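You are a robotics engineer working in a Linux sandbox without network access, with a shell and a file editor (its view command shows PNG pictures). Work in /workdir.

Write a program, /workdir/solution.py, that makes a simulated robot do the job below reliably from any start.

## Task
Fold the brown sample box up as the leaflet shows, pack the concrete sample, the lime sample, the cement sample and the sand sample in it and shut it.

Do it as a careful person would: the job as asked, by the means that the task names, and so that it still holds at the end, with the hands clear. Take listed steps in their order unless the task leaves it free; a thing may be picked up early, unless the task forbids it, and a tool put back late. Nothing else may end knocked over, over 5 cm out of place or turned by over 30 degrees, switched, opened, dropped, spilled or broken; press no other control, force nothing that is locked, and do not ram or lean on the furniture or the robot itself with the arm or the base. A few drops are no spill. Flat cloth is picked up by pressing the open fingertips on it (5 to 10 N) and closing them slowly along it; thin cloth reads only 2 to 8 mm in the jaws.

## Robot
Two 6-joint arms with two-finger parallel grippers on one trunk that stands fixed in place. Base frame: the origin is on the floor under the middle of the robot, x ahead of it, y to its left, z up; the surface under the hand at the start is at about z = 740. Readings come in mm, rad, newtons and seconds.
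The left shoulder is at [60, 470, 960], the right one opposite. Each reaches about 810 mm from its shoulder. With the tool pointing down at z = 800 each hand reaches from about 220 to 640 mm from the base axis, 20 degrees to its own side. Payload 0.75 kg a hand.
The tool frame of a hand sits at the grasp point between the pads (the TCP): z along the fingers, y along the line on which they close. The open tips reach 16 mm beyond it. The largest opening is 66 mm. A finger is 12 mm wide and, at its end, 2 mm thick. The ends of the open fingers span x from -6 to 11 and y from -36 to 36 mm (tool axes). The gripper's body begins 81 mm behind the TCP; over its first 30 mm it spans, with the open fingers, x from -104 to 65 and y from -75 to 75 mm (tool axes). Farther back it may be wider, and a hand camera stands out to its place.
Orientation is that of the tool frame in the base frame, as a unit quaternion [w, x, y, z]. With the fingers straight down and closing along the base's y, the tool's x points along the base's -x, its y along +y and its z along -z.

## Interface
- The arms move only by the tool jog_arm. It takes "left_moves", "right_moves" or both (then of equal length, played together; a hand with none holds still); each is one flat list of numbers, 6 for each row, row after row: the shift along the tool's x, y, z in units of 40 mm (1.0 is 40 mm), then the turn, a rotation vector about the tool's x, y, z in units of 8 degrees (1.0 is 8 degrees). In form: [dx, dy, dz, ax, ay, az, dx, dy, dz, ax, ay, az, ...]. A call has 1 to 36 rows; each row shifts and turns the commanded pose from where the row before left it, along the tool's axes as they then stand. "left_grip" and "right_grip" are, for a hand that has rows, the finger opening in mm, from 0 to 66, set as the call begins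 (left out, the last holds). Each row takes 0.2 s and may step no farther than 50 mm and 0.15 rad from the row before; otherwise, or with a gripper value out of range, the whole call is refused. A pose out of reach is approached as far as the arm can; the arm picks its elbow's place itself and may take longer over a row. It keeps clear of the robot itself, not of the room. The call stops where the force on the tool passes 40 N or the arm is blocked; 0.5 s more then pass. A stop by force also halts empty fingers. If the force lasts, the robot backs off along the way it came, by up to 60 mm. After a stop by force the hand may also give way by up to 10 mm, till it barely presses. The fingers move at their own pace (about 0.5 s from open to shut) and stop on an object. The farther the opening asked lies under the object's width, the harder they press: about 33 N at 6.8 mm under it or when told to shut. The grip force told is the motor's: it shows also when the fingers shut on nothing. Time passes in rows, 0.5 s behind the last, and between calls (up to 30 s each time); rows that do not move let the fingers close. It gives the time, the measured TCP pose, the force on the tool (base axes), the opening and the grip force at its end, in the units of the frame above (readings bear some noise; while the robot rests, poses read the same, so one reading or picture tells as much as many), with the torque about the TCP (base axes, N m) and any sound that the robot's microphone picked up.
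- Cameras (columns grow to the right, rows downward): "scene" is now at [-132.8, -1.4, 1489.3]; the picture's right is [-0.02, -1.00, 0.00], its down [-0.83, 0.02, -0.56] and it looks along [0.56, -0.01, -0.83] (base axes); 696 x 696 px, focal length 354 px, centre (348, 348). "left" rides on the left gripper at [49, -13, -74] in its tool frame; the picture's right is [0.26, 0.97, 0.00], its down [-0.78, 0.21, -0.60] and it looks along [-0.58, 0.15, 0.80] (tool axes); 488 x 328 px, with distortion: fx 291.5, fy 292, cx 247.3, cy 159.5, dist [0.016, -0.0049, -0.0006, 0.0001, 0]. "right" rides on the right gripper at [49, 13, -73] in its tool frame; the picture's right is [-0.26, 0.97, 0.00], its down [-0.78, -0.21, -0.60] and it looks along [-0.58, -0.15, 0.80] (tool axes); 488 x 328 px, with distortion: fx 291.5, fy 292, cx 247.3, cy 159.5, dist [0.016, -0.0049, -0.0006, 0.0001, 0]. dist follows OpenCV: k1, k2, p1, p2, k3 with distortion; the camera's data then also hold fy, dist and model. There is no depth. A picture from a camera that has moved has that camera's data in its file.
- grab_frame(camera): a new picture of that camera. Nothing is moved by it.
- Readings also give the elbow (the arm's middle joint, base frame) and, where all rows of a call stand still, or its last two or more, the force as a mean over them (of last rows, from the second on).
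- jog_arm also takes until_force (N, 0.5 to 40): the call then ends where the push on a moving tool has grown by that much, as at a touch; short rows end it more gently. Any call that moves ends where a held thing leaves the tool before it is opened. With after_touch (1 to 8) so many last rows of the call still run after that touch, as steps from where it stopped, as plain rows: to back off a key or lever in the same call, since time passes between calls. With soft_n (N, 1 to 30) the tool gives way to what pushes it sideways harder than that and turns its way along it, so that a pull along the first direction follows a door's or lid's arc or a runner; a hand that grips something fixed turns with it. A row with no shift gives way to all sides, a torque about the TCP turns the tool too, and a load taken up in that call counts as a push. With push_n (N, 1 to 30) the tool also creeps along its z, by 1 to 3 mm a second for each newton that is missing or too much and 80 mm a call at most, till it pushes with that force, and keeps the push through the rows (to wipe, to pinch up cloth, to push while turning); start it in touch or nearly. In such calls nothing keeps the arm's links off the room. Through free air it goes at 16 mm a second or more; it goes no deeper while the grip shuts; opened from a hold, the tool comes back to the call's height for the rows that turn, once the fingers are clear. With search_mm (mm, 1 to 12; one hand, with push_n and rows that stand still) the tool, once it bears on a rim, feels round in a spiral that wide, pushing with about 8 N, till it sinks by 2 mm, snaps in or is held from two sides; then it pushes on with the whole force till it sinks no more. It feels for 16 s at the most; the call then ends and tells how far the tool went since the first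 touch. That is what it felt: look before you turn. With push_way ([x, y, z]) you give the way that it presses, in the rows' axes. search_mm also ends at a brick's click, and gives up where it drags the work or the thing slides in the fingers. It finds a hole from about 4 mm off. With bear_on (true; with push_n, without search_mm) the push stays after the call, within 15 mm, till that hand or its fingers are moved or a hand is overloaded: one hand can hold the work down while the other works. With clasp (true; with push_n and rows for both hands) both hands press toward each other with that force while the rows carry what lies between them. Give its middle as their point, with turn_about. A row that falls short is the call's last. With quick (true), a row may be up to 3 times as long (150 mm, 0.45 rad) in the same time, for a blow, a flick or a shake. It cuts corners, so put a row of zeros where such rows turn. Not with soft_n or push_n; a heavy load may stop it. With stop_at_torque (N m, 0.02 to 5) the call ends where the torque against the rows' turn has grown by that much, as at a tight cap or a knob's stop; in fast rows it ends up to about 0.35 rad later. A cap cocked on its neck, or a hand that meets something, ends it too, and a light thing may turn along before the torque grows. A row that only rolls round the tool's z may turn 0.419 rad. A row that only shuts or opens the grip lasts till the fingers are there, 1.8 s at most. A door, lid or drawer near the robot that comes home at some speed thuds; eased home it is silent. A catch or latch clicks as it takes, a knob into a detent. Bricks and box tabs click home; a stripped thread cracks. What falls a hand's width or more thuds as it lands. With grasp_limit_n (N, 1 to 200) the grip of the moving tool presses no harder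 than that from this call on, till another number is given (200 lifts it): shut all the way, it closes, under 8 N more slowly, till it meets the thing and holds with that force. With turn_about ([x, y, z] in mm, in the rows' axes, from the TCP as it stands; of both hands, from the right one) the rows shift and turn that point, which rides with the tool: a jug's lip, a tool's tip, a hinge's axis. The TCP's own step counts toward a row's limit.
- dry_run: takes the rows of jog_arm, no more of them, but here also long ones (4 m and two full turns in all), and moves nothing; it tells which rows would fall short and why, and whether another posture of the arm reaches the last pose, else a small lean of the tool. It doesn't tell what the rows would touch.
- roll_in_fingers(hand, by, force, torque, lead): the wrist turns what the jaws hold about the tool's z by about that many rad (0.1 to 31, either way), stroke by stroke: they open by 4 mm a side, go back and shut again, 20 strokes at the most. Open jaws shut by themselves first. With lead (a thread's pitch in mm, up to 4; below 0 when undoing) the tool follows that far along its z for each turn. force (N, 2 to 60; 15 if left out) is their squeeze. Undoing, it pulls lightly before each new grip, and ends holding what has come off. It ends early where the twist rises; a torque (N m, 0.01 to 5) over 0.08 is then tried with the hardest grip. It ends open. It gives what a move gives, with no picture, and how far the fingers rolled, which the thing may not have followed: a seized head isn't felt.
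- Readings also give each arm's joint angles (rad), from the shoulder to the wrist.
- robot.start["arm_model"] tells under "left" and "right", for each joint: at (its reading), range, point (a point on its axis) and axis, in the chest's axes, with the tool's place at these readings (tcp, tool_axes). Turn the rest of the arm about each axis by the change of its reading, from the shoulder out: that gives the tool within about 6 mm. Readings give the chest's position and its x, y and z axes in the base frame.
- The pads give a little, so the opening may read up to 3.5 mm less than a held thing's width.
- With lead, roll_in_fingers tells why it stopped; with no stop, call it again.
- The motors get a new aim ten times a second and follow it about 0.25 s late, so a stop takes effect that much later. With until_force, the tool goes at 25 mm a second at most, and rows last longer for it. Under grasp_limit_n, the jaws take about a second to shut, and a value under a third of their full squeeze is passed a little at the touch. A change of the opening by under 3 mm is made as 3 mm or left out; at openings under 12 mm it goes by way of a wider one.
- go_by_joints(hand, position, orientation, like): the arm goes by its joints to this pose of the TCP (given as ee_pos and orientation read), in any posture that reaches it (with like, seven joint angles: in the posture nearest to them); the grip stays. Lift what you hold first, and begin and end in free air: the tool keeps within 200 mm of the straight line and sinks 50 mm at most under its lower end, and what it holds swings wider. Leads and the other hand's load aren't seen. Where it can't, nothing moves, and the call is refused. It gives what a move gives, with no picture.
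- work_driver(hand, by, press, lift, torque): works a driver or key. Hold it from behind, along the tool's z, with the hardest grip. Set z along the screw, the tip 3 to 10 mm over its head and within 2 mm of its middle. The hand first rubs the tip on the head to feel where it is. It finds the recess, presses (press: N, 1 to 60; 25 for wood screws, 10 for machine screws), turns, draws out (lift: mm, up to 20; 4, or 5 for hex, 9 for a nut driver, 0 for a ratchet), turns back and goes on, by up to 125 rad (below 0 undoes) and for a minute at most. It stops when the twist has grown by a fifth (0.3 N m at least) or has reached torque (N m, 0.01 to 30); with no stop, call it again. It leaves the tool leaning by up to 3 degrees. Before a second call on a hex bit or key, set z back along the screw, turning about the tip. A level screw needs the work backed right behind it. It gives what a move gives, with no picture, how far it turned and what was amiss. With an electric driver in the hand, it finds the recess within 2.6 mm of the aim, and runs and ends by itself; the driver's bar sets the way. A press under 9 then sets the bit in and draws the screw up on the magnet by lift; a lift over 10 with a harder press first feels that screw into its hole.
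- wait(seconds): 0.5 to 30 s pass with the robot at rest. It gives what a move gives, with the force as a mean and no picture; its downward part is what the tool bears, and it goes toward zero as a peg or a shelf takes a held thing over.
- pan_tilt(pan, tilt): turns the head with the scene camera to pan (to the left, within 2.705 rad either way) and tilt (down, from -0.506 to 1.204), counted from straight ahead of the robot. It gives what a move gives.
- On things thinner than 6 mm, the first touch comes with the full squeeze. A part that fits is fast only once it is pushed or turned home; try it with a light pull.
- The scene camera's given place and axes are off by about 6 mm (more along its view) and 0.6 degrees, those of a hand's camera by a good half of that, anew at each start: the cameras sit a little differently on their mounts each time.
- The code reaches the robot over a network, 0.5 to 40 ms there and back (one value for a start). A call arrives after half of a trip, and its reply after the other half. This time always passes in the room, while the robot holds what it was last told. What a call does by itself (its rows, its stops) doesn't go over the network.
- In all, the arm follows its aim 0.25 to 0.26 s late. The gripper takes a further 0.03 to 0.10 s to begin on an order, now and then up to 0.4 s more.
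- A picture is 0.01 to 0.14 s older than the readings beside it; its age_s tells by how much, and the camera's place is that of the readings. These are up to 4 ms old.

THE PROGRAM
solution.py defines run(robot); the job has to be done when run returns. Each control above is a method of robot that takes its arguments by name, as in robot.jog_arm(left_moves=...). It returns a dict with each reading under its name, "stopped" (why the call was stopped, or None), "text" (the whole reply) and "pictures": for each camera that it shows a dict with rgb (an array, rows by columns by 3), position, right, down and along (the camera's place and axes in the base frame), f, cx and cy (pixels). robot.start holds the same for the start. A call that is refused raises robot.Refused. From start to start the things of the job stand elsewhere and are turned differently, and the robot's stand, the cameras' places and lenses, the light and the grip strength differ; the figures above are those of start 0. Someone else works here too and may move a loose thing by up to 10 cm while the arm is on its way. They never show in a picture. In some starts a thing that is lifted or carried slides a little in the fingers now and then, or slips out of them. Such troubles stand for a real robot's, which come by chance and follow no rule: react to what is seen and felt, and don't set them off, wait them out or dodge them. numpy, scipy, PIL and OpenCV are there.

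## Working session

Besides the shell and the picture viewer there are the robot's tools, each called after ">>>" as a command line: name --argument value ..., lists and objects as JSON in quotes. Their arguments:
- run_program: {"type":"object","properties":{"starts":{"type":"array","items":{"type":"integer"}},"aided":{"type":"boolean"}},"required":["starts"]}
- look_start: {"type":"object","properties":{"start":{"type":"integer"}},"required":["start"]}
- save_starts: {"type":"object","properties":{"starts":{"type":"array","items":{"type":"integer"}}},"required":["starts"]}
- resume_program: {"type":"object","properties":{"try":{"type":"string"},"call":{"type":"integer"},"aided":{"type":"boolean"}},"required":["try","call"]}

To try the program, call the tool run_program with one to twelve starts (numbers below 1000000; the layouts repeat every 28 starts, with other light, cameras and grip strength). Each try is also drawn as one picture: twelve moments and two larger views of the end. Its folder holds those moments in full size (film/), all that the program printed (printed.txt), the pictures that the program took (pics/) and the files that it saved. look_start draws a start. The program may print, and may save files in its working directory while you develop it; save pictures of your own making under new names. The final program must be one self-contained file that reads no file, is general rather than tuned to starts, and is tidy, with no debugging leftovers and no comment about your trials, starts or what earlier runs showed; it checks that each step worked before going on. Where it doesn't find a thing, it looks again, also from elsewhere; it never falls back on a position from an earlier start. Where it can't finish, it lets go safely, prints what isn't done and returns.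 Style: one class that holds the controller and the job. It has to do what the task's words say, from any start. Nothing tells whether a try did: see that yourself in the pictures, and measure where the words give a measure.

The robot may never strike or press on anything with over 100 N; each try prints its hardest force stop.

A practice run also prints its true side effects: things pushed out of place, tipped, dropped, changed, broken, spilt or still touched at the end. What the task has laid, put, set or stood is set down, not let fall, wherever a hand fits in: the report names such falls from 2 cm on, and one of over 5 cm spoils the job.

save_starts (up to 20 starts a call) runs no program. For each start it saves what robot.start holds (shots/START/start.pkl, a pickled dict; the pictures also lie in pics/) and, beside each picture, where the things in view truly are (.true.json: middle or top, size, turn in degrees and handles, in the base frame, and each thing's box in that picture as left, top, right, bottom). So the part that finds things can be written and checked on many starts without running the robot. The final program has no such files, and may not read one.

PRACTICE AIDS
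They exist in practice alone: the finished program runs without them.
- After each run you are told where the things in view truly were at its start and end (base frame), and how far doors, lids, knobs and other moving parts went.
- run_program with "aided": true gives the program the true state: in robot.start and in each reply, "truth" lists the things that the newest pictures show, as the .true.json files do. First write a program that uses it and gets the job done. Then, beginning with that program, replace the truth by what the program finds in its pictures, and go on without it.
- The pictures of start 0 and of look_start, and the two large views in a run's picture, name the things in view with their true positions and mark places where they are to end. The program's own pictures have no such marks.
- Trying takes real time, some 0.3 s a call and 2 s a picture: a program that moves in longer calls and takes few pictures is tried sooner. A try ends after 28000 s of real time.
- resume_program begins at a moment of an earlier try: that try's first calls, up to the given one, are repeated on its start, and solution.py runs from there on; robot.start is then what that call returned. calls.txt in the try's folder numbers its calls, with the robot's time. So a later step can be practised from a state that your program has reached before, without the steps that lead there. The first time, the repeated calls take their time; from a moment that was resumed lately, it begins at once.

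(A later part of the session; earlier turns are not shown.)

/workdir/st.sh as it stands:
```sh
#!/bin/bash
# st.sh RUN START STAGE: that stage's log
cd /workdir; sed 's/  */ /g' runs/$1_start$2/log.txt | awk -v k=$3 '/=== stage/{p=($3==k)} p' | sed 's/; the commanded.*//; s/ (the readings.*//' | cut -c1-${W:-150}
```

```bash
cd /workdir && cat src/f_carry.py src/x_run.py
```

```text
    # ---------------------------------------------------------------- the samples

    def see_samples(self, view):
        """Update the places of all samples; one that is not seen is looked for with a hand's camera."""
        for name in self.to_pack:
            place = self.find_sample(view, name)
            if place is not None:
                place = self.find_sample(view, name, place, 15)
            self.samples[name] = self.search_sample(name) if place is None else place

    def search_sample(self, name):
        for hand in HANDS:
            for x, y in ((400, 420), (520, 280), (400, 80)):
                target = np.array([x, SIDE[hand] * y, TABLE])
                self.travel({hand: self.backed(self.grip_aim(target, self.bearing(hand, target), 0), 170, 110)}, {hand: OPEN})
                self.wait(.5)
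                place = self.find_sample(self.look(hand), name, target, 170)
                if place is not None:
                    self.park(hand)
                    return place
            self.park(hand)
        raise RuntimeError(f'the {name} is not to be seen')

    @staticmethod
    def in_box_frame(pose, place):
        return (turn(UP, pose[2]).T @ np.r_[place[:2] - pose[:2], 0])[:2]

    def in_the_way(self, place, goal, margin=0):
        """Whether a sample at this place would be met by the box on its way to a pose, or by the hands there."""
        poses = [self.box + (goal - self.box) * t for t in np.linspace(0, 1, 5)]
        areas = [(pose, 170, -200, 320) for pose in poses] + [(goal, 215, -255, 335), (goal, 80, -325, 335)]
        if self.back_is_up():
            areas = [(pose, 140, -125, 170) for pose in poses]
        for pose, half, front, back in areas:
            u, v = self.in_box_frame(pose, place)
            if abs(u) < half + margin and front - margin < v < back + margin:
                return True
        return False

    def clear_space(self, goal):
        """Set aside the samples that are in the way of folding the box at this pose. Tells if there were any."""
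        self.see_samples(self.look('scene'))
        names = [name for name in self.to_pack if self.in_the_way(self.samples[name], goal) and not self.packed(name)]
        for name in sorted(names, key=lambda name: -abs(self.samples[name][1])):
            self.set_aside(name, goal)
        return bool(names)

    def set_aside(self, name, goal):
        """Move a sample to the nearest free spot that is within easy reach and out of the way."""
        place = self.samples[name]
        hand = HANDS[int(place[1] < 0)]
        spots = table_grid(np.arange(max(280, self.table_edge + 50), 620, 15), SIDE[hand] * np.arange(200, 505, 15))
        spots = [spot for spot in spots.reshape(-1, 3)
                 if not self.in_the_way(spot, goal, 22) and self.leaflet_gap(spot[None])[0] > 90
                 and np.linalg.norm((spot - SHOULDER[hand])[:2]) < 550
                 and all(np.linalg.norm(spot[:2] - other[:2]) > 95 for key, other in self.samples.items() if key != name)]
        if not spots:
            raise RuntimeError(f'there is no room to set the {name} aside')
        self.carry(hand, name, min(spots, key=lambda spot: np.linalg.norm(spot[:2] - place[:2])), range(0, 360, 15))

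    @staticmethod
    def grip_aim(place, bearing, lean):
        """The aim for gripping a sample that stands on this point."""
        return place + 19 * UP, leaning(np.r_[cos_sin(bearing), 0], lean), TIP - 7 * UP, ZERO

    def plan_carry(self, hand, name, source, goal, goal_bearings):
        """The hand's lean, and its bearings for taking a sample and for setting it down; None if there are none."""
        others = np.array([[*place[:2], TABLE + 25, 36 if key == CONCRETE else 24]
                           for key, place in self.samples.items() if key != name])

        def cost(place, bearing, lean, width):
            aim = self.grip_aim(place, bearing, lean)
            q = self.joints_for(hand, aim)
            if q is None or abs(q[5]) > 2.7 or q[4] < .3 or self.stretch(hand, self.above(aim)) > REACH - 10:
                return np.inf
            cloud = self.hand_cloud(hand, aim, width)
            gap = min((np.linalg.norm(cloud[:, None] - others[:, :3], axis=2) - others[:, 3]).min(), self.card_gap(cloud))
            return (abs(wrap(bearing - self.bearing(hand, place))) / 10 + abs(lean) / 2 + 40 * max(abs(q[3]) - 1.2, 0)
                    + 4 * max(12 - gap, 0) + 5 * max(25 - self.clearance(hand, aim, width), 0))

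        bearings = self.samples[name][2] + np.array([0, 180]) if name == CONCRETE else range(0, 360, 15)
        plans = []
        for lean in range(-24, 49, 8):
            take = min((cost(source, bearing, lean, OPEN), bearing) for bearing in bearings)
            put = min((cost(goal, bearing, lean, 52), bearing) for bearing in goal_bearings)
            plans.append((take[0] + put[0], lean, take[1], put[1]))
        return None if np.isinf(min(plans)[0]) else min(plans)[1:]

    def draw_nearer(self, hand, name):
        """Press on the top of a sample that stands too far out to be gripped, and slide it towards the shoulder."""
        def press(lean, shift, z=0, force=ZERO):
            return top + way * shift + UP * z, leaning(way, lean), TIP + 5.5 * U, force

        top = np.r_[self.samples[name][:2], TABLE + (BLOCK[2] if name == CONCRETE else JAR_HEIGHT)]
        way = (SHOULDER[hand] - top) * [1, 1, 0]
        if np.linalg.norm(way) < 540:
            raise RuntimeError(f'the {name} is out of reach')
        way = unit(way)
        press = partial(press, self.least_lean(hand, lambda lean: [self.above(press(lean, 0))], 10, REACH - 20))
        self.travel({hand: press(0, 20)}, {hand: 0})
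        self.move({hand: press(0, 20)})
        self.settle(hand)
        self.move({hand: [press(0), press(0, 0, -5 * UP), press(55, 0, 2 * way - 5 * UP), press(55), press(55, 40)]}, step=8)
        self.samples[name][:2] += 50 * way[:2]

    def reach_for(self, hand, name, goal, goal_bearings):
        """Bring the open hand right over a sample, also if that is moved meanwhile. Gives the aims for
        taking it and for setting it down."""
        for _ in range(6):
            expected = self.samples[name]
            plan = self.plan_carry(hand, name, np.r_[expected[:2], TABLE], goal, goal_bearings)
            if plan is None:
                self.draw_nearer(hand, name)
                continue
            lean, bearing, goal_bearing = plan
            over = self.backed(self.grip_aim(np.r_[expected[:2], TABLE], bearing, lean), 50, 25)
            self.travel({hand: over}, {hand: OPEN})
            self.move({hand: over})
            self.settle(hand)
            place = self.find_sample(self.look(hand), name, expected, 110)
            if place is None:
                raise RuntimeError(f'the {name} is no longer where it was')
            self.samples[name] = place
            twist = wrap(2 * (place[2] - bearing)) / 2 * (name == CONCRETE)
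            if np.linalg.norm(place[:2] - expected[:2]) < 8 and abs(twist) < 10:
                return self.grip_aim(np.r_[place[:2], TABLE], bearing + twist, lean), self.grip_aim(goal, goal_bearing, lean)
        raise RuntimeError(f'the {name} does not stay in its place')

    def carry(self, hand, name, goal, goal_bearings):
        """Take a sample, carry it low, and set it down on the goal."""
        self.park(*(set(HANDS) - {hand}))
        take, put = self.reach_for(hand, name, goal, goal_bearings)
        self.move({hand: [self.backed(take, 32), take]}, step=10)
        if self.point_of(hand)[2] > take[0][2] + 9:
            raise RuntimeError(f'a finger has come down on the {name}')
        self.move({hand: take}, {hand: 0}, rows=6, grasp_limit_n=20)
        width = self.reading[hand + '_width']
        if abs(width + 1.5 - (BLOCK[1:] if name == CONCRETE else np.array([2 * JAR_RADIUS]))).min() > 4.5:
            raise RuntimeError(f'the {name} is not in the fingers')
        self.in_hand = hand
        self.move({hand: self.above(take, CARRY_HEIGHT)}, step=15)
        self.trim[hand] = np.zeros(6)
        self.move({hand: self.route(hand, [put], CARRY_HEIGHT)}, step=25)
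        self.settle(hand)
        if self.reading[hand + '_width'] < width - 6:
            self.in_hand = None
            raise RuntimeError(f'the {name} has slipped out')
        self.move({hand: (put[0] + 14 * UP, *put[1:])}, step=10)
        self.settle(hand)
        self.move({hand: (*put[:3], -UP)}, step=4)
        self.move({hand: self.aimed[hand]}, {hand: width + 10}, rows=3, grasp_limit_n=200)
        self.in_hand = None
        self.move({hand: self.above(put, 80)}, step=15)
        self.samples[name] = np.r_[goal[:2], np.degrees(np.arctan2(*put[1][1::-1, 0]))]

    def packed(self, name):
        u, v = self.in_box_frame(self.box, self.samples[name])
        return abs(u) < 72 and -50 < v < 50

    def pack(self):
        """Set the samples in two rows, each hand filling the row on its own side, the block first."""
        for _ in range(len(SAMPLES) + 3):
            self.bring_box()
            loose = [name for name in SAMPLES if not self.packed(name)]
            if not loose:
                self.to_pack = ()
                return
            name = loose[0]
            hand = HANDS[int(self.samples[name][1] < self.at(0, 50, 0)[1])]
            taken = [self.in_box_frame(self.box, self.samples[key]) for key in SAMPLES if key not in loose]
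            rows = (-21, 27) if name == CONCRETE else (-23, 33)
            cells = [(u * self.near_side(), v) for v in rows[::1 if hand == self.front_hand else -1] for u in (37, -40)]
            free = [cell for cell in cells if all(np.linalg.norm(other - cell) > 35 for other in taken)]
            if not free:
                raise RuntimeError(f'there is no room in the box for the {name}')
            if np.linalg.norm(self.samples[name][:2] - SHOULDER[hand][:2]) > 620:
                self.set_aside(name, self.box)
            bearings = self.box[2] + np.arange(0, 360, 180 if name == CONCRETE else 15)
            self.carry(hand, name, self.at(*free[0], CARD), bearings)
        raise RuntimeError('the samples do not all stand in the box')


    # ---------------------------------------------------------------- the job

    def let_go(self):
        """After a mishap: set down what is held, open the fingers, draw the hands back and park them."""
        if self.in_hand and self.reading[self.in_hand + '_width'] > 25:
            point, axes, offset, _ = self.aimed[self.in_hand]
            with suppress(RuntimeError):
                self.move({self.in_hand: (np.r_[point[:2], TABLE + 20], axes, offset, ZERO)}, step=5, until_force=20)
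        holder = self.holding_down and self.holding_down[0]
        self.holding_down = self.in_hand = None
        for hand in sorted(HANDS, key=lambda hand: hand == holder):
            tcp, axes = self.true_pose(hand)
            here = self.aimed[hand] = tcp + axes @ TIP, axes, TIP, ZERO
            self.trim[hand] = np.zeros(6)
            if here[0][2] < TABLE + 100 or self.card_gap(self.hand_cloud(hand, here)) < 15:
                width = self.reading[hand + '_width']
                for distance, more in ((5, 10), (20, 10), (25, OPEN)):
                    self.move({hand: self.backed(here, distance)}, {hand: min(width + more, OPEN) * (width > 3)},
                              rows=3, grasp_limit_n=200)
                self.move({hand: [self.backed(here, 45), self.above(self.backed(here, 45), 130)]}, step=15)
        self.park(*HANDS)

    def see_folding(self, scene):
        """Find how far the folds that are being made have got."""
        if self.folding == FRONT:
            self.see_front()
        elif self.folding == BACK:
            self.see_lid([scene])
        elif 'flap' in self.folding:
            self.see_flap()
        elif self.folding:
            name, = self.folding
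            hand = self.lid_hand if name[0] == 'wing' else self.front_hand
            self.measure([scene, self.inspect_panel(hand, name)], name)

    def take_stock(self):
        """After a mishap: find the box again, whose shape may have changed too."""
        scene, box, folds, found = self.look('scene'), self.box, self.folds, []
        for angles in [(), ()] + [(40, 10), (70, 30), (80, 70), (88, 92)] * (self.folding == BACK):
            if angles:
                self.box, self.folds = box, folds | dict(zip(BACK, angles))
            self.locate_box(scene, 0)
            self.see_folding(scene)
            found.append((self.track([scene]), self.box, dict(self.folds)))
            if found[-1][0] > .85:
                break
        _, self.box, self.folds = max(found, key=lambda item: item[0])

    def attempt(self, step, tries=6):
        """Do a step; if it goes wrong, let go, look and do it again. Gives the last trouble if it never works."""
        troubles, trouble = (RuntimeError, ValueError, LookupError, cv2.error, self.robot.Refused), None
        for _ in range(tries):
            try:
                if trouble:
                    self.let_go()
                if trouble and self.leaflet:
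                    self.take_stock()
                step()
                return None
            except troubles as error:
                trouble = error
        with suppress(*troubles):
            self.let_go()
        return trouble

    def steps(self):
        """The job, in the leaflet's order."""
        return [('finding the flat box', self.calibrate),
                ('raising the near side', partial(self.fold_side, -1)),
                ('raising the far side', partial(self.fold_side, 1)),
                ('folding the front ears in', lambda: self.fold_ears(self.front_hand)),
                ('folding the back ears in', lambda: self.fold_ears(self.lid_hand)),
                ('rolling the front wall over the ears', self.fold_front),
                ('raising the near wing', partial(self.fold_wing, -1)),
                ('raising the far wing', partial(self.fold_wing, 1)),
                ('raising the flap', self.fold_flap),
                ('raising the back wall', self.raise_back_wall),
                ('packing the samples', self.pack),
                ('shutting the lid', self.shut)]

    def do_job(self):
        steps = self.steps()
        for i, (_, step) in enumerate(steps):
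            if trouble := self.attempt(step):
                print(f'Stopped, as {trouble}. Not done: {", ".join(name for name, _ in steps[i:])}.')
                return
        print('The box is folded, packed and shut.')


def run(robot):
    BoxPacker(robot).do_job()
```

```bash
cd /workdir && W=190 ./st.sh 087 57 10 | head -150
```

```text
=== stage 10 after call 658
track ['scene'] 0.82 [ 375.4 66.7 -179.6] 
track ['scene'] 0.85 [ 375.1 66.7 -179.7] 
[1215] drag_box l(0,-67,26)e(0,0,0)w9 box(375,62,-180.0,t5) iw=86 
[1218] drag_box l(-2,-69,28)e(-2,-2,2)w9 box(392,7,-180.0,t5) 
[1218] lead l(-2,-68,27)e(-2,-1,1)w9 box(392,6,180.0,t5) 
[1219] lead l(-3,-68,26)e(-3,0,0)w9 box(392,6,180.0,t6) 
[1220] drag_box l(-2,-68,26)e(-2,-1,0)w9 
[1222] drag_box l(1,-67,25)e(1,1,-1)w28 box(392,5,180.0,t0) 
[1223] drag_box l(2,-67,78)e(2,0,-2)w28 
track ['scene'] 0.91 [ 392.1 5.8 -179.8] 
[1232] reach_for r(-24,384,62)e(4,1,-7) 
[1235] carry r(-32,405,18)e(2,0,-1) 
[1238] carry r(-32,405,18)e(1,0,-1)w39 
[1239] carry r(-33,404,61)e(1,0,-1)w39 
[1246] carry r(41,29,107)e(4,2,-12)w39 
[1250] carry r(37,26,37)e(0,-1,1)w39 
[1252] carry r(36,26,23)e(-1,-1,1)w39F(-1,-1,2) 
[1254] carry r(38,26,21)e(1,-1,-1)w49F(4,5,2) 
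[1255] carry r(37,27,77)e(0,0,-3)w49 BE+=89 
track ['scene'] 0.90 [ 392.2 5.8 -179.9] 
[1265] reach_for l(-178,-353,58)e(4,-2,-11) 
[1268] carry l(-204,-343,26)e(-2,0,7) 
[1271] carry l(-202,-344,22)e(0,0,3)w45 
[1272] carry l(-203,-345,64)e(-1,-1,2)w45 
[1278] carry l(40,-27,79)e(3,-4,-15)w45 box(311,-31,-171.0,t0) 
[1281] carry l(39,-21,38)e(2,2,2)w45 box(307,-16,-169.0,t0) 
settle box(307,-14,-168.0,t0) 
[1284] carry l(34,-20,32)e(-3,3,10)w45F(6,-8,17) 
[1285] carry l(37,-21,22)e(0,2,1)w55F(0,1,4) box(308,-12,-169.0,t0) 
[1286] carry l(37,-23,77)e(0,0,-3)w55 box(308,-11,-169.0,t0) 
track ['scene'] 0.20 [ 392.8 -0.5 -174.1] 
track ['scene'] 0.88 [ 307.3 -12.5 -167.8] 
[1312] reach_for r(-103,63,38)e(4,-5,-3) 
settle box(309,-13,-169.0,t0) W-=98 bw=37 
TROUBLE reach_for < carry < set_aside < clear_space < bring_box < pack RuntimeError('the concrete sample is no longer where it was')
[1315] let_go r(-107,76,24)e(0,2,-8) bw=34 
[1316] let_go r(-95,74,27)e(5,5,-17) box(298,-13,-170.0,t0) 
[1317] let_go r(-92,72,30)e(5,5,-17) box(297,-13,-170.0,t0) bw=35 
[1319] let_go r(-82,61,114)e(4,1,-16) 
track ['scene'] 0.64 [ 296.9 -17.5 -169.1] 
track ['scene'] 0.64 [ 296.6 -17.4 -169.1] 
track ['scene'] 0.90 [ 297.1 -13.7 -168.9] back wall=38 lid=10 
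track ['scene'] 0.90 [ 296.6 -13.7 -169.2] back wall=43 lid=4 
track ['scene'] 0.88 [ 297.7 -13.7 -168.6] back wall=33 lid=15 
track ['scene'] 0.90 [ 297.2 -13.6 -169. ] 
track ['scene'] 0.90 [ 297.1 -13.5 -169. ] 
[1345] reach_for r(-116,119,37)e(4,2,-11) box(290,-4,-167.0,t0) lid=10 bw=21 
settle bw=23 
settle bw=24 
TROUBLE reach_for < carry < set_aside < clear_space < bring_box < pack RuntimeError('the concrete sample is no longer where it was')
[1348] let_go r(-113,120,33)e(4,2,-9) box(290,-4,-168.0,t0) bw=22 
[1349] let_go r(-105,124,41)e(7,0,-15) box(290,-5,-168.0,t0) bw=27 
[1350] let_go r(-103,126,46)e(7,0,-14) box(290,-6,-169.0,t0) fl=59 
[1352] let_go r(-99,133,118)e(4,0,-12) box(292,-10,-170.0,t0) fl=56 bw=29 
track ['scene'] 0.71 [ 289.5 -9.9 -171.4] 
track ['scene'] 0.70 [ 289.3 -9.9 -171.4] 
track ['scene'] 0.97 [ 291. -10.1 -169.1] back wall=40 lid=-4 
track ['scene'] 0.94 [ 291.5 -10.1 -168.9] back wall=36 lid=1 
track ['scene'] 0.96 [ 292. -10. -168.7] back wall=32 lid=6 
track ['scene'] 0.97 [ 291. -10.2 -169.1] 
track ['scene'] 0.95 [ 290.9 -10.3 -169. ] 
[1376] reach_for r(-123,121,43)e(6,2,-12) 
TROUBLE reach_for < carry < set_aside < clear_space < bring_box < pack RuntimeError('the concrete sample is no longer where it was')
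[1378] let_go r(-122,122,40)e(5,2,-10) 
[1380] let_go r(-117,125,50)e(6,2,-14) 
[1381] let_go r(-115,126,55)e(6,1,-14) 
[1382] let_go r(-113,132,118)e(4,1,-12) 
GAVE UP the concrete sample is no longer where it was
```

```bash
cd /workdir && cat src/e_tools.py src/d_find.py dev.py job.py
```

```text
    # ---------------------------------------------------------------- working on the box

    def aim(self, point, axes, offset=TIP, force=ZERO):
        """An aim given in the box frame."""
        return self.at(*point), self.box_axes() @ axes, np.array(offset, float), self.box_axes() @ force

    def point_of(self, hand):
        """Where the tool's aimed point truly is."""
        tcp, axes = self.true_pose(hand)
        return tcp + axes @ self.aimed[hand][2]

    def own_side(self, hand):
        """The direction in the box frame that points to the hand's own side."""
        return -V if hand == self.front_hand else V

    def near_side(self):
        """The sign of u on the box's side that is nearer to the robot."""
        return -1 if abs(wrap(self.box[2])) < 90 else 1

    def least_lean(self, hand, aims_at, lean=0, reach=REACH):
        """The least lean, from this one on, at which the hand reaches all of aims_at(lean)."""
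        while lean < 46 and max(self.stretch(hand, aim) for aim in aims_at(lean)) > reach:
            lean += 2
        return lean

    def come_down(self, hand, aim, width, tolerance=4):
        """Go to an aim in free air from above."""
        self.travel({hand: aim}, {hand: width})
        if not self.holding_down:
            self.confirm_box(tolerance)
        self.move({hand: aim})
        self.settle(hand)

    def confirm_box(self, tolerance):
        """Make sure that the box still lies where it was last seen."""
        before = self.box.copy()
        if self.track([self.look('scene')]) < .6 or abs((self.box - before) * [1, 1, 2]).max() > tolerance:
            raise RuntimeError('the box has moved')

    def hold_down(self, hand, u, v, lean, force=18):
        """Keep the box in place with the shut fingertips of one hand."""
        def press(lean, z=CARD, force=0):
            return self.aim((u, v, z), leaning(towards, lean), (8, 0, 16), -UP * force)

        for inwards in np.arange(0, 1, .1):
            towards = unit(self.own_side(hand) + U * self.near_side() * inwards)
            if self.stretch(hand, press(44)) < REACH - 20:
                break
        lean = self.least_lean(hand, lambda lean: [press(lean)], lean, REACH - 20)
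        self.bear_down(hand, press(lean, CARD, force))

    def bear_down(self, hand, aim, width=0):
        """Set the fingertips down on an aim, and keep the box in place with its force."""
        self.park(*(set(HANDS) - {hand}))
        self.come_down(hand, (aim[0] + 17 * UP, *aim[1:3], ZERO), width)
        self.move({hand: [(aim[0] + UP, *aim[1:3], ZERO), aim]}, step=8)
        self.holding_down = hand, aim
        self.confirm_box(8)

    def finger(self, hand, v, z, width, tilt, push=0., lift=0.):
        """An aim on the box's middle line for a hand whose fingers close along v, with its top tilted to its
        own side. It is for the point between the tips that lies `width` / 2 towards that side."""
        outwards = self.own_side(hand)
        axes = leaning(U * self.near_side(), 0, outwards, tilt)
        return self.aim((0, v, z), axes, (2.5, width / 2 * np.sign(axes[:, 1] @ outwards), 16), UP * lift - outwards * push)

    def braced(self, force):
        """The holding hand's aim, with this force in the box frame besides its press."""
        hand, (point, axes, offset, press) = self.holding_down
        return {hand: (point, axes, offset, press + self.box_axes() @ force)}

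    def lift_off(self, *hands):
        """Ease off sideways first, so that nothing is flung or dragged, then lift the hands."""
        paths = {}
        for hand in hands:
            point, axes, offset, force = self.aimed[hand]
            self.trim[hand] = np.zeros(6)
            rest = np.r_[self.point_of(hand)[:2], point[2]], axes, offset
            paths[hand] = [(*rest, force * UP), (*rest, ZERO), self.above((*rest, ZERO), point[2] - TABLE + 25)]
        self.move(paths, step=15)
        if self.holding_down and self.holding_down[0] in hands:
            self.holding_down = None

    def clear_view(self):
        """Let go of the box, park both hands and take a scene picture."""
        if self.holding_down:
            self.lift_off(self.holding_down[0])
        self.park(*HANDS)
        return self.look('scene')

    def inspect(self, hand, u, v, way=None, elevation=56, distance=250):
        """A picture of a place on the box from a hand's camera that stands this way from it, by default
        on the hand's own side."""
        way = self.own_side(hand) if way is None else way
        bearing = self.box[2] + np.degrees(np.arctan2(way[1], way[0]))
        for lower in range(0, 31, 3):
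            aim = self.viewing_aim(hand, self.at(u, v, 20), bearing, elevation - lower, distance + 5 * lower)
            if self.stretch(hand, aim) < REACH:
                break
        self.travel({hand: aim}, {hand: OPEN}, height=min(aim[0][2] - TABLE, 110))
        self.wait(.5)
        return self.look(hand)

    def disagreement(self, views, options):
        """For each option (box pose, folds): the area in mm2 on which it is at odds with the views."""
        wrong = np.zeros(len(options))
        frames = [panel_frames(*option) for option in options]
        for view in views:
            points = np.vstack([on_panels(frame, RIM_PANEL[::4], RIM[::4, :3]) for frame in frames])
            size = np.array(view['card'].shape[::-1])
            low, high = (np.clip(bound(project(view, points), 0), 0, size - 1).astype(int) for bound in (np.min, np.max))
            stride = 1 if view['camera'] == 'scene' else 3
            pixels = np.mgrid[low[0]:high[0]:stride, low[1]:high[1]:stride].reshape(2, -1).T
            card = np.clip(view['card'][pixels[:, 1], pixels[:, 0]] * 1.3 - .15, 0, 1)
            known = np.isfinite(card) & ~view['burnt'][pixels[:, 1], pixels[:, 0]]
            pixels, card = pixels[known], card[known]
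            area = (stride * np.linalg.norm(self.at(0, 0, 0) - view['eye']) / view['focal'][0]) ** 2
            wrong += [abs(shows_card(view, frame, pixels) - card).sum() * area for frame in frames]
        return wrong

    def measure(self, views, *names):
        """Find the angles of these folds, which may be far from what is expected of them."""
        self.track(views)
        for name in names:
            angles = np.r_[self.folds.get(name, 0), np.arange(0, 121, 12)]
            wrong = self.disagreement(views, [(self.box, {**self.folds, name: angle}) for angle in angles])
            self.folds[name] = angles[np.argmin(wrong + 2 * abs(angles - angles[0]))]
        return self.track(views, names)

    def locate_box(self, view, least=.5):
        """Find the box anew, also if it has been pushed away."""
        if self.track([view], shift=6) > .8:
            return
        if not any(angle > 20 for angle in self.folds.values()):
            share = self.find_blank(view)
        else:
            for span, twist in ((80, 24), (40, 12), (20, 6), (10, 3)):
                poses = [self.box + np.multiply(step, [span, span, twist]) for step in np.array([*np.ndindex(3, 3, 3)]) - 1]
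                self.box = poses[self.disagreement([view], [(pose, self.folds) for pose in poses]).argmin()]
            share = self.track([view], shift=10, radii=(20, 12, 6, 3))
        if share < least:
            raise RuntimeError('the box is not where it can be made out')

    def back_is_up(self):
        return sum(self.folds.get(name, 0) for name in BACK) > 35

    def working_pose(self, edge):
        """Where the box should lie for work on a card's edge this far beyond its middle line: the least
        and the greatest x, and y and yaw. A near edge lies well on the table, or well over its rim."""
        yaw = 0 if self.near_side() < 0 else 180
        y = (10 if self.back_is_up() else 65) * SIDE[self.front_hand]
        needed = np.array([[u, y + v * cos_sin(yaw)[0], TABLE + z] for v in (-150, 0, 150, 280)
                           for u, z in ((150, 0), (208, 80))]) - (0 if edge > 0 else 30 * U)
        high = next((x for x in range(440, 300, -4) if self.leaflet_gap(needed + x * U).min() > 12), 300)
        low = max(394, self.table_edge + 90)
        if edge > 0 or self.back_is_up():
            high = min(high, max(low + 12, 414))
        elif edge < 0 and self.table_edge - edge > 406:
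            high = min(high, self.table_edge - edge - 12)
            low = min(low, high - 12)
        elif edge < 0:
            low = max(low, self.table_edge - edge + 14)
        if low + 12 > high:
            low = high - 12 if edge > 0 else low if edge < 0 else max(high - 12, 376)
        return low, max(high, low + 12), y, yaw

    def bring_box(self, edge=0):
        """Slide the box to where the next fold has room."""
        for _ in range(6):
            self.locate_box(self.clear_view())
            low, high, y, yaw = self.working_pose(edge)
            if low - 2 <= self.box[0] <= high + 2 and abs(self.box[1] - y) < 18 and abs(wrap(self.box[2] - yaw)) < 4.5:
                if not self.clear_space(self.box):
                    return
                continue
            goal = np.array([low + 6, y, self.box[2] + wrap(yaw - self.box[2])])
            if not self.clear_space(goal):
                (self.drag_box if self.folds.get('inner wall') == 90 else self.slide_box)(goal)
        raise RuntimeError('the box does not stay where it is put')

    def drag_box(self, goal):
        """Take the box by its double front wall, and draw it to a pose."""
        def pinch(pose):
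            self.box = pose
            return self.finger(hand, -67.5, 26, 0, 8)

        hand, start = self.front_hand, self.box
        self.come_down(hand, pinch(start), 28)
        self.move({hand: pinch(start)}, {hand: 0}, rows=6, grasp_limit_n=15)
        self.move({hand: [pinch(start + (goal - start) * t) for t in np.linspace(0, 1, 6)]}, step=10)
        self.lead(hand, [pinch(goal)] * 2)
        self.move({hand: pinch(goal)}, {hand: 0}, rows=4, grasp_limit_n=4)
        self.move({hand: pinch(goal)}, {hand: 28}, rows=3, grasp_limit_n=200)
        self.move({hand: self.above(pinch(goal), 80)}, step=15)

    def slide_box(self, goal, press=6., friction=.5):
        """Slide the box to a pose with one hand on its floor and one on its lid."""
        start, end = self.box.copy(), goal
        spots = {self.front_hand: -10 * V, self.lid_hand: 190 * V}

        def touch(hand, pose, z=CARD, force=ZERO):
            def leaned(lean):
                return point, turn(np.cross(UP, SHOULDER[hand] - point), lean) @ upright, TIP, force

            axes = turn(UP, pose[2])
            point = np.array([*pose[:2], TABLE + z]) + axes @ spots[hand]
            upright = leaning(axes @ U * self.near_side(), 0)
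            return leaned(self.least_lean(hand, lambda lean: [leaned(lean)], 10, REACH - 25))

        def both(pose, z=CARD + 1, force=0.):
            return {hand: touch(hand, pose, z, -UP * force) for hand in HANDS}

        def drag(hand):
            pull = unit(touch(hand, end)[0] - touch(hand, start)[0] + 1e-6) * friction
            return [touch(hand, start + (end - start) * t, CARD + 1, (pull - UP) * press) for t in np.linspace(0, 1, 6)]

        self.travel(both(start), dict.fromkeys(HANDS, 0))
        self.confirm_box(8)
        self.move(both(start, 20))
        self.settle(*HANDS)
        self.move(both(start), step=8)
        self.move(both(start, force=press))
        for _ in range(5):
            self.move({hand: drag(hand) for hand in HANDS}, step=8)
            self.box = goal.copy()
            self.locate_box(self.look('scene'), .3)
            miss = goal - self.box
            miss[2] = wrap(miss[2])
            if (abs(miss) < (5, 10, 2.5)).all() or (abs(miss) > (40, 40, 18)).any():
                break
            start, end = end, end + .8 * miss
        self.lift_off(*HANDS)

    def find_surroundings(self, view):
        """The table's near edge, and the line on which the leaflet stands."""
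        xs, ys = np.arange(170, 950, 3.), np.arange(-560, 560, 4.)
        colours = np.nan_to_num(sample(view['rgb'], project(view, table_grid(xs, ys))))
        light = colours.min(2)
        rise = np.median(light[3:] - light[:-3], 1)
        self.table_edge = xs[np.flatnonzero((abs(rise) > .05) & (xs[3:] < 380)).max(initial=0)]
        white = (light > 1.15) & (xs > 450)[:, None]
        labels, count = ndimage.label(white)
        sheet = labels == 1 + np.argmax(np.bincount(labels.ravel(), minlength=2)[1:])
        columns = np.flatnonzero(sheet.any(0))
        if len(columns) < 50:
            raise RuntimeError('the leaflet is not in view')
        foot = np.c_[xs[sheet.argmax(0)[columns]], ys[columns]]
        lines = [(a, unit(b - a)) for a in foot[::4] for b in foot[::4] if b[1] > a[1] + 120]
        foot = max((foot[abs((foot - a) @ [way[1], -way[0]]) < 7] for a, way in lines), key=len)
        slope, offset = np.polyfit(foot[:, 1], foot[:, 0], 1)
        ends = np.array([[slope * y + offset, y, TABLE] for y in foot[[0, -1], 1]])
        self.leaflet = ends.mean(0), unit(ends[1] - ends[0]), np.linalg.norm(ends[1] - ends[0]) / 2 + 10

    def find_sample(self, view, name, near=None, span=0):
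        """Seek a sample all over the table, or near a place. Gives (x, y, yaw), or None."""
        cell, margin = 3. if near is None else 1.5, 66
        xs, ys = ((np.arange(150, 820, cell), np.arange(-680, 680, cell)) if near is None else
                  [c + np.arange(-span - margin, span + margin, cell) for c in near[:2]])
        grid = table_grid(xs, ys, BLOCK[2] if name == CONCRETE else JAR_HEIGHT - JAR_LID / 2)
        colours = cv2.split(sample(view['rgb'], project(view, grid)) + .01)
        half = int(margin / cell)
        offsets = np.moveaxis(np.mgrid[-half:half + 1, -half:half + 1], 0, -1) * cell
        sight = grid[len(xs) // 2, len(ys) // 2] - view['eye']
        if name == CONCRETE:
            scores = self.block_scores(colours, offsets, sight, cell, view['camera'] in HANDS)
        else:
            scores = {0: self.jar_scores(LID_COLOURS[name](*colours), offsets, sight)}
        free = self.leaflet_gap(table_grid(xs, ys).reshape(-1, 3)).reshape(grid.shape[:2]) > 25
        free &= (xs > self.table_edge)[:, None]
        found = []
        for yaw, score in scores.items():
            _, score, _, (j, i) = cv2.minMaxLoc(score * free[half:-half, half:-half])
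            found.append((score, xs[i + half], ys[j + half], yaw))
        score, *place = max(found)
        return np.array(place) if score > (.5 if name == CONCRETE else .33) else None

    @staticmethod
    def jar_scores(colour, offsets, sight):
        """How well each place of a map of a lid's colour fits the lid, with its skirt as it is seen."""
        skirt = sight[:2] / sight[2] * JAR_LID
        rim = np.min([np.linalg.norm(offsets - skirt * t, axis=2) for t in np.linspace(-.5, .5, 5)], 0) - JAR_RADIUS
        return contrast(np.clip(colour, 0, 1), (rim < 0) & (rim > -14), (rim >= 0) & (rim < 9))

    @staticmethod
    def block_scores(colours, offsets, sight, cell, close):
        """For each yaw, how well each place of a map of colours fits the block: its top is lighter than the
        table beyond its side faces, and from close by shows lettering, even where the light hides its edges."""
        red, green, blue = colours
        stroke = np.ones((int(9 / cell) | 1,) * 2)
        plain = (green > .55) & (red < 1.3 * blue) & (red > .85 * blue) & (green < 1.25 * blue)
        light = np.uint8(np.clip(np.where(plain, green, np.median(np.r_[green[plain], 1])) * 128, 0, 255))
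        light = np.where(plain, light / cv2.medianBlur(light, int(130 / cell) | 1), .9)
        light = 5 * np.clip(cv2.morphologyEx(light, cv2.MORPH_CLOSE, stroke), *((.8, 1.3) if close else (1, 1.2)))
        ground = cv2.morphologyEx(np.nan_to_num(blue, nan=1), cv2.MORPH_CLOSE, stroke)
        lettering = 12 * close * np.clip(ground - blue - .12, 0, .25) * (cv2.erode(ground, stroke, iterations=2) > .7)
        foot, scores = sight[:2] * BLOCK[2] / (sight[2] - BLOCK[2]), {}
        for yaw in range(0, 180, 4 if cell < 2 else 12):
            ways = np.array([cos_sin(yaw + 90 * k) for k in range(4)])
            beyond = np.array([(offsets - foot * t) @ ways.T - BLOCK[[0, 1, 0, 1]] / 2 for t in np.linspace(0, 1, 5)])
            top, outline, edge = beyond[0].max(2), beyond.max(3).min(0), beyond[0].argmax(2)
            edges = [contrast(light, (top < 0) & (top > -9) & (edge == k), (outline >= 0) & (outline < 7) & (edge == k))
                     for k in range(4)]
            label = (abs(offsets @ ways[:2].T) < (19, 7)).all(2)
            scores[yaw] = (np.min(edges, 0) + np.mean(edges, 0)) / 2 + contrast(lettering, label, (top < 0) & ~label)
        return scores

    def viewing_aim(self, hand, target, bearing, elevation, distance, roll=0):
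        """The aim at which the hand's camera looks at a target from this bearing and elevation."""
        back = np.r_[cos_sin(bearing) * cos_sin(elevation)[0], cos_sin(elevation)[1]]
        right = unit(np.cross(UP, back))
        camera = turn(back, roll) @ np.column_stack([right, np.cross(-back, right), -back]) @ turn(U, -9)
        axes = camera @ self.mount[hand][1].T
        return target + back * distance + axes @ (TIP - self.mount[hand][0]), axes, TIP, ZERO

    def bearing(self, hand, point):
        """The direction, in degrees, from a point to the hand's shoulder."""
        return np.degrees(np.arctan2(*(SHOULDER[hand] - point)[1::-1]))

    def survey_aims(self, hand, count=8):
        """Aims from which the hand sees the blank, as unlike each other as can be."""
        aims = []
        for v, bearing, elevation, distance, roll in np.ndindex(2, 5, 4, 3, 3):
            target = self.at(0, 150 * v - 20, 0)
            aim = self.viewing_aim(hand, target, self.bearing(hand, target) + 25 * (bearing - 2),
                                   28 + 14 * elevation, 230 + 55 * distance, 35 * (roll - 1))
            q = self.joints_for(hand, aim)
            if (q is not None and q[4] > .4 and abs(q[3]) < 1.2 and abs(q[5]) < 2.4
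                    and 85 < aim[0][2] - TABLE < 200 and self.stretch(hand, aim) < REACH
                    and self.clearance(hand, aim) > 60):
                aims.append((q, aim))
        if len(aims) < count:
            raise RuntimeError(f'the {hand} hand has no view of the blank')
        joints, chosen = np.array([q for q, _ in aims]), [0]
        while len(chosen) < count:
            chosen.append(np.linalg.norm(joints[:, None] - joints[chosen], axis=2).min(1).argmax())
        route, q = [], self.joints[hand]
        while chosen:
            nearest = min(chosen, key=lambda i: abs(joints[i] - q).max())
            chosen.remove(nearest)
            route.append(aims[nearest][1])
            q = joints[nearest]
        return route

    def calibrate(self):
        """Find how far the readings of the arms and cameras are off, from views of the flat blank."""
        self.park(*HANDS)
        self.note(self.robot.pan_tilt(pan=0., tilt=.95))
        scenes, views = [], []
        for hand in HANDS:
            for _ in range(3):
                scene = self.see_blank()
                before, seen = self.box.copy(), []
                self.find_surroundings(scene)
                for aim in self.survey_aims(hand):
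                    self.travel({hand: aim}, {hand: OPEN}, height=80)
                    self.wait(.5)
                    seen.append(self.look(hand))
                self.park(hand)
                self.see_blank()
                if np.linalg.norm(self.box - before) < 2:
                    break
            self.learn_table(seen)
            scenes.append(before)
            views.append([scene, *map(self.graded, seen)])
        self.adjust(scenes, views)
        self.find_surroundings(self.look('scene'))
        self.front_hand, self.lid_hand = HANDS[::self.near_side()]

    def adjust(self, boxes, views):
        """Fit the errors of both arms and all cameras, and the blank's pose, to both hands' views."""
        def model(x):
            arms, cameras = dict(zip(HANDS, x[6:24].reshape(2, 9))), dict(zip(CAMERA_SPREAD, x[24:].reshape(3, 6)))
            frames = [panel_frames(pose, {}) for pose in x[:6].reshape(2, 3)]
            return [(self.placed(view, arms.get(view['camera']), cameras[view['camera']]), frame)
                    for frame, series in zip(frames, views) for view in series]

        spread = np.r_[[30, 30, 5] * 2, ARM_SPREAD, ARM_SPREAD, np.ravel(list(CAMERA_SPREAD.values()))]
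        mean = np.r_[np.ravel(boxes), np.zeros(36)]
        x, shares = self.fit(model, mean, mean, spread, (60, 45, 30, 20, 12, 6, 3, 3))
        if min(np.median(part) for part in np.array_split(shares, 2)) < .6:
            raise RuntimeError('the views of the blank do not agree')
        self.box = x[3:6]
        self.arm_error = dict(zip(HANDS, x[6:24].reshape(2, 9)))
        self.camera_error = dict(zip(CAMERA_SPREAD, x[24:].reshape(3, 6)))
        for hand in HANDS:
            self.aimed[hand] = (*self.true_pose(hand), ZERO, ZERO)

    def see_blank(self):
        for _ in range(3):
            view = self.look('scene')
            if self.find_blank(view) > .45:
                return view
        raise RuntimeError('the flat box is not in view')

    def box_axes(self):
        return turn(UP, self.box[2])

    def at(self, u, v, z):
        """A point of the box frame in the base frame."""
        return np.array([self.box[0], self.box[1], TABLE]) + self.box_axes() @ [u, v, z]



# ======================================================== dev harness
import pickle, traceback, time
np.set_printoptions(precision=1, suppress=True, linewidth=220)
LOG = []
def log(*a):
    LOG.append(' '.join(str(x) for x in a)); open('log.txt', 'w').write('\n'.join(LOG) + '\n')
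def short(n): return n.replace('brown sample box', '').strip()
ABBR = {'left side': 'S-', 'right side': 'S+', 'left back ear': 'BE-', 'right back ear': 'BE+', 'left front ear': 'FE-', 'right front ear': 'FE+',
        'front wall': 'fw', 'wall top': 'wt', 'inner wall': 'iw', 'back wall': 'bw', 'lid': 'lid', 'left lid wing': 'W-', 'right lid wing': 'W+', 'lid flap': 'fl'}
class Dev(BoxPacker):
    split = (); tries = 3; folding = []; to_pack = SAMPLES
    def __init__(s, robot):
        s.calls = 0; s.stage = 0; s.T = {}; s.seen = {}; s.shown = {}; s.quiet = False; s.tag = ''
        class Cnt:
            def __getattr__(_, k):
                f = getattr(robot, k)
                if not callable(f) or isinstance(f, type): return f
                def g(**kw): s.calls += 1; return f(**kw)
                return g
        if 'STATE' in globals():
            s.robot = Cnt(); s.reading = {}; s.in_step = True; s.__dict__.update(pickle.loads(STATE)); s.pics = []
            if 'clock' not in s.reading: s.reading = {'text': '', 'stopped': None}; s.wait(.5)
        else: super().__init__(Cnt()); s.note(robot.start)
        s.states = {}; s.pics = []
    def note(s, r):
        super().note(r); s.seen = {short(t['name']): t for t in r.get('truth', [])}; s.T.update(s.seen)
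    def state(s):
        o = ''
        if '' in s.T:
            t = s.T['']; b = (*t['centre'][:2], t['yaw'], t['tilt'])
            if s.shown.get('b') is None or np.abs(np.array(b) - s.shown['b']).max() > .6: o += f"box({b[0]:.0f},{b[1]:.0f},{b[2]:.1f},t{b[3]:.0f}) "; s.shown['b'] = np.array(b)
        for n, t in s.seen.items():
            if 'now' in t and abs(t['now'] - s.shown.get(n, 0)) > .9: o += f"{ABBR[n]}={t['now']:.0f} "; s.shown[n] = t['now']
        return o + ' '.join(l for l in s.reading['text'].split('\n') if 'heard' in l) + (s.reading['stopped'] or '')
    def show(s, hands):
        o = f"[{s.reading['clock']:.0f}] {s.tag} "; B = s.box_axes(); I = lambda v: '(' + ','.join(f'{x:.0f}' for x in np.round(v) + 0) + ')'
        for h in hands:
            p, R = s.true_pose(h); a = s.aimed[h]; at = p + R @ a[2]
            o += f"{h[0]}{I(B.T @ (at - s.at(0, 0, 0)))}e{I(B.T @ (at - a[0]))}"
            if s.reading[h + '_width'] < 64: o += f"w{s.reading[h + '_width']:.0f}"
            if a[3].any(): o += f"F{I(B.T @ s.reading[h + '_contact_force'])}"
            o += ' '
        log(o + s.state()); s.tag = ''
    def move(s, paths, *a, **k):
        import sys
        s.tag = s.tag or f'{sys._getframe(1).f_code.co_name}'
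        n = max(len(p) if isinstance(p, list) else 1 for p in paths.values())
        if s.tag in s.split and n > 1:
            t = s.tag
            for i in range(n): s.tag = t; s.move({h: p[min(i, len(p) - 1)] if isinstance(p, list) else p for h, p in paths.items()}, *a, **k)
            return
        try: super().move(paths, *a, **k)
        finally:
            if not s.quiet and (s.tag not in ('travel', 'settle', 'come_down') or s.reading['stopped']): s.show(paths)
            elif not s.quiet and (t := s.state()): log(s.tag, t)
            s.tag = ''
    def wait(s, t):
        super().wait(t)
        if not s.quiet and t > 1: log(f'wait{t}', s.state())
    def view_of(s, c, p):
        v = super().view_of(c, p); s.pics.append((c, p, {k: x for k, x in s.reading.items() if k not in ('pictures', 'text')}, s.calls, s.box.copy(), dict(s.folds), dict(s.T))); return v
    def track(s, views, free=(), **k):
        r = super().track(views, free, **k)
        if not s.quiet: log('track', [v['camera'] for v in views], f'{r:.2f}', s.box, ' '.join(f'{n}={s.folds[n]:.0f}' for n in free), s.state())
        return r
    def go(s, steps):
        try:
            for i, f in enumerate(steps + [None]):
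                if i < s.stage: continue
                s.stage = i
                s.states[i] = (s.calls, pickle.dumps({**{k: v for k, v in s.__dict__.items() if k not in ('robot', 'reading', 'states', 'pics', 'split')}, 'reading': {k: v for k, v in s.reading.items() if k not in ('pictures', 'truth', 'arm_model')}}))
                log(f'=== stage {i} after call {s.calls}')
                def g():
                    try: s.quiet = i == 0; f()
                    except Exception as e: s.quiet = False; log('TROUBLE', ' < '.join(x.name for x in traceback.extract_tb(e.__traceback__)[:0:-1] if x.name not in ('move', 'jog'))[:90], repr(e)[:200]); raise
                    s.quiet = False
                    if i == 0 and hasattr(s, "shares"): log('shares', min(s.shares), s.box, s.state(), s.table_edge, s.leaflet)
                if f and (t := s.attempt(g, s.tries)): log('GAVE UP', t); return
        except Exception: log(traceback.format_exc(limit=-3)[-500:])
        finally: pickle.dump(s.states, open('states.pkl', 'wb')); pickle.dump(s.pics, open('pics.pkl', 'wb'))
def run(robot):
    s=Dev(robot); s.split=()
    s.go([f for _,f in s.steps()])
```

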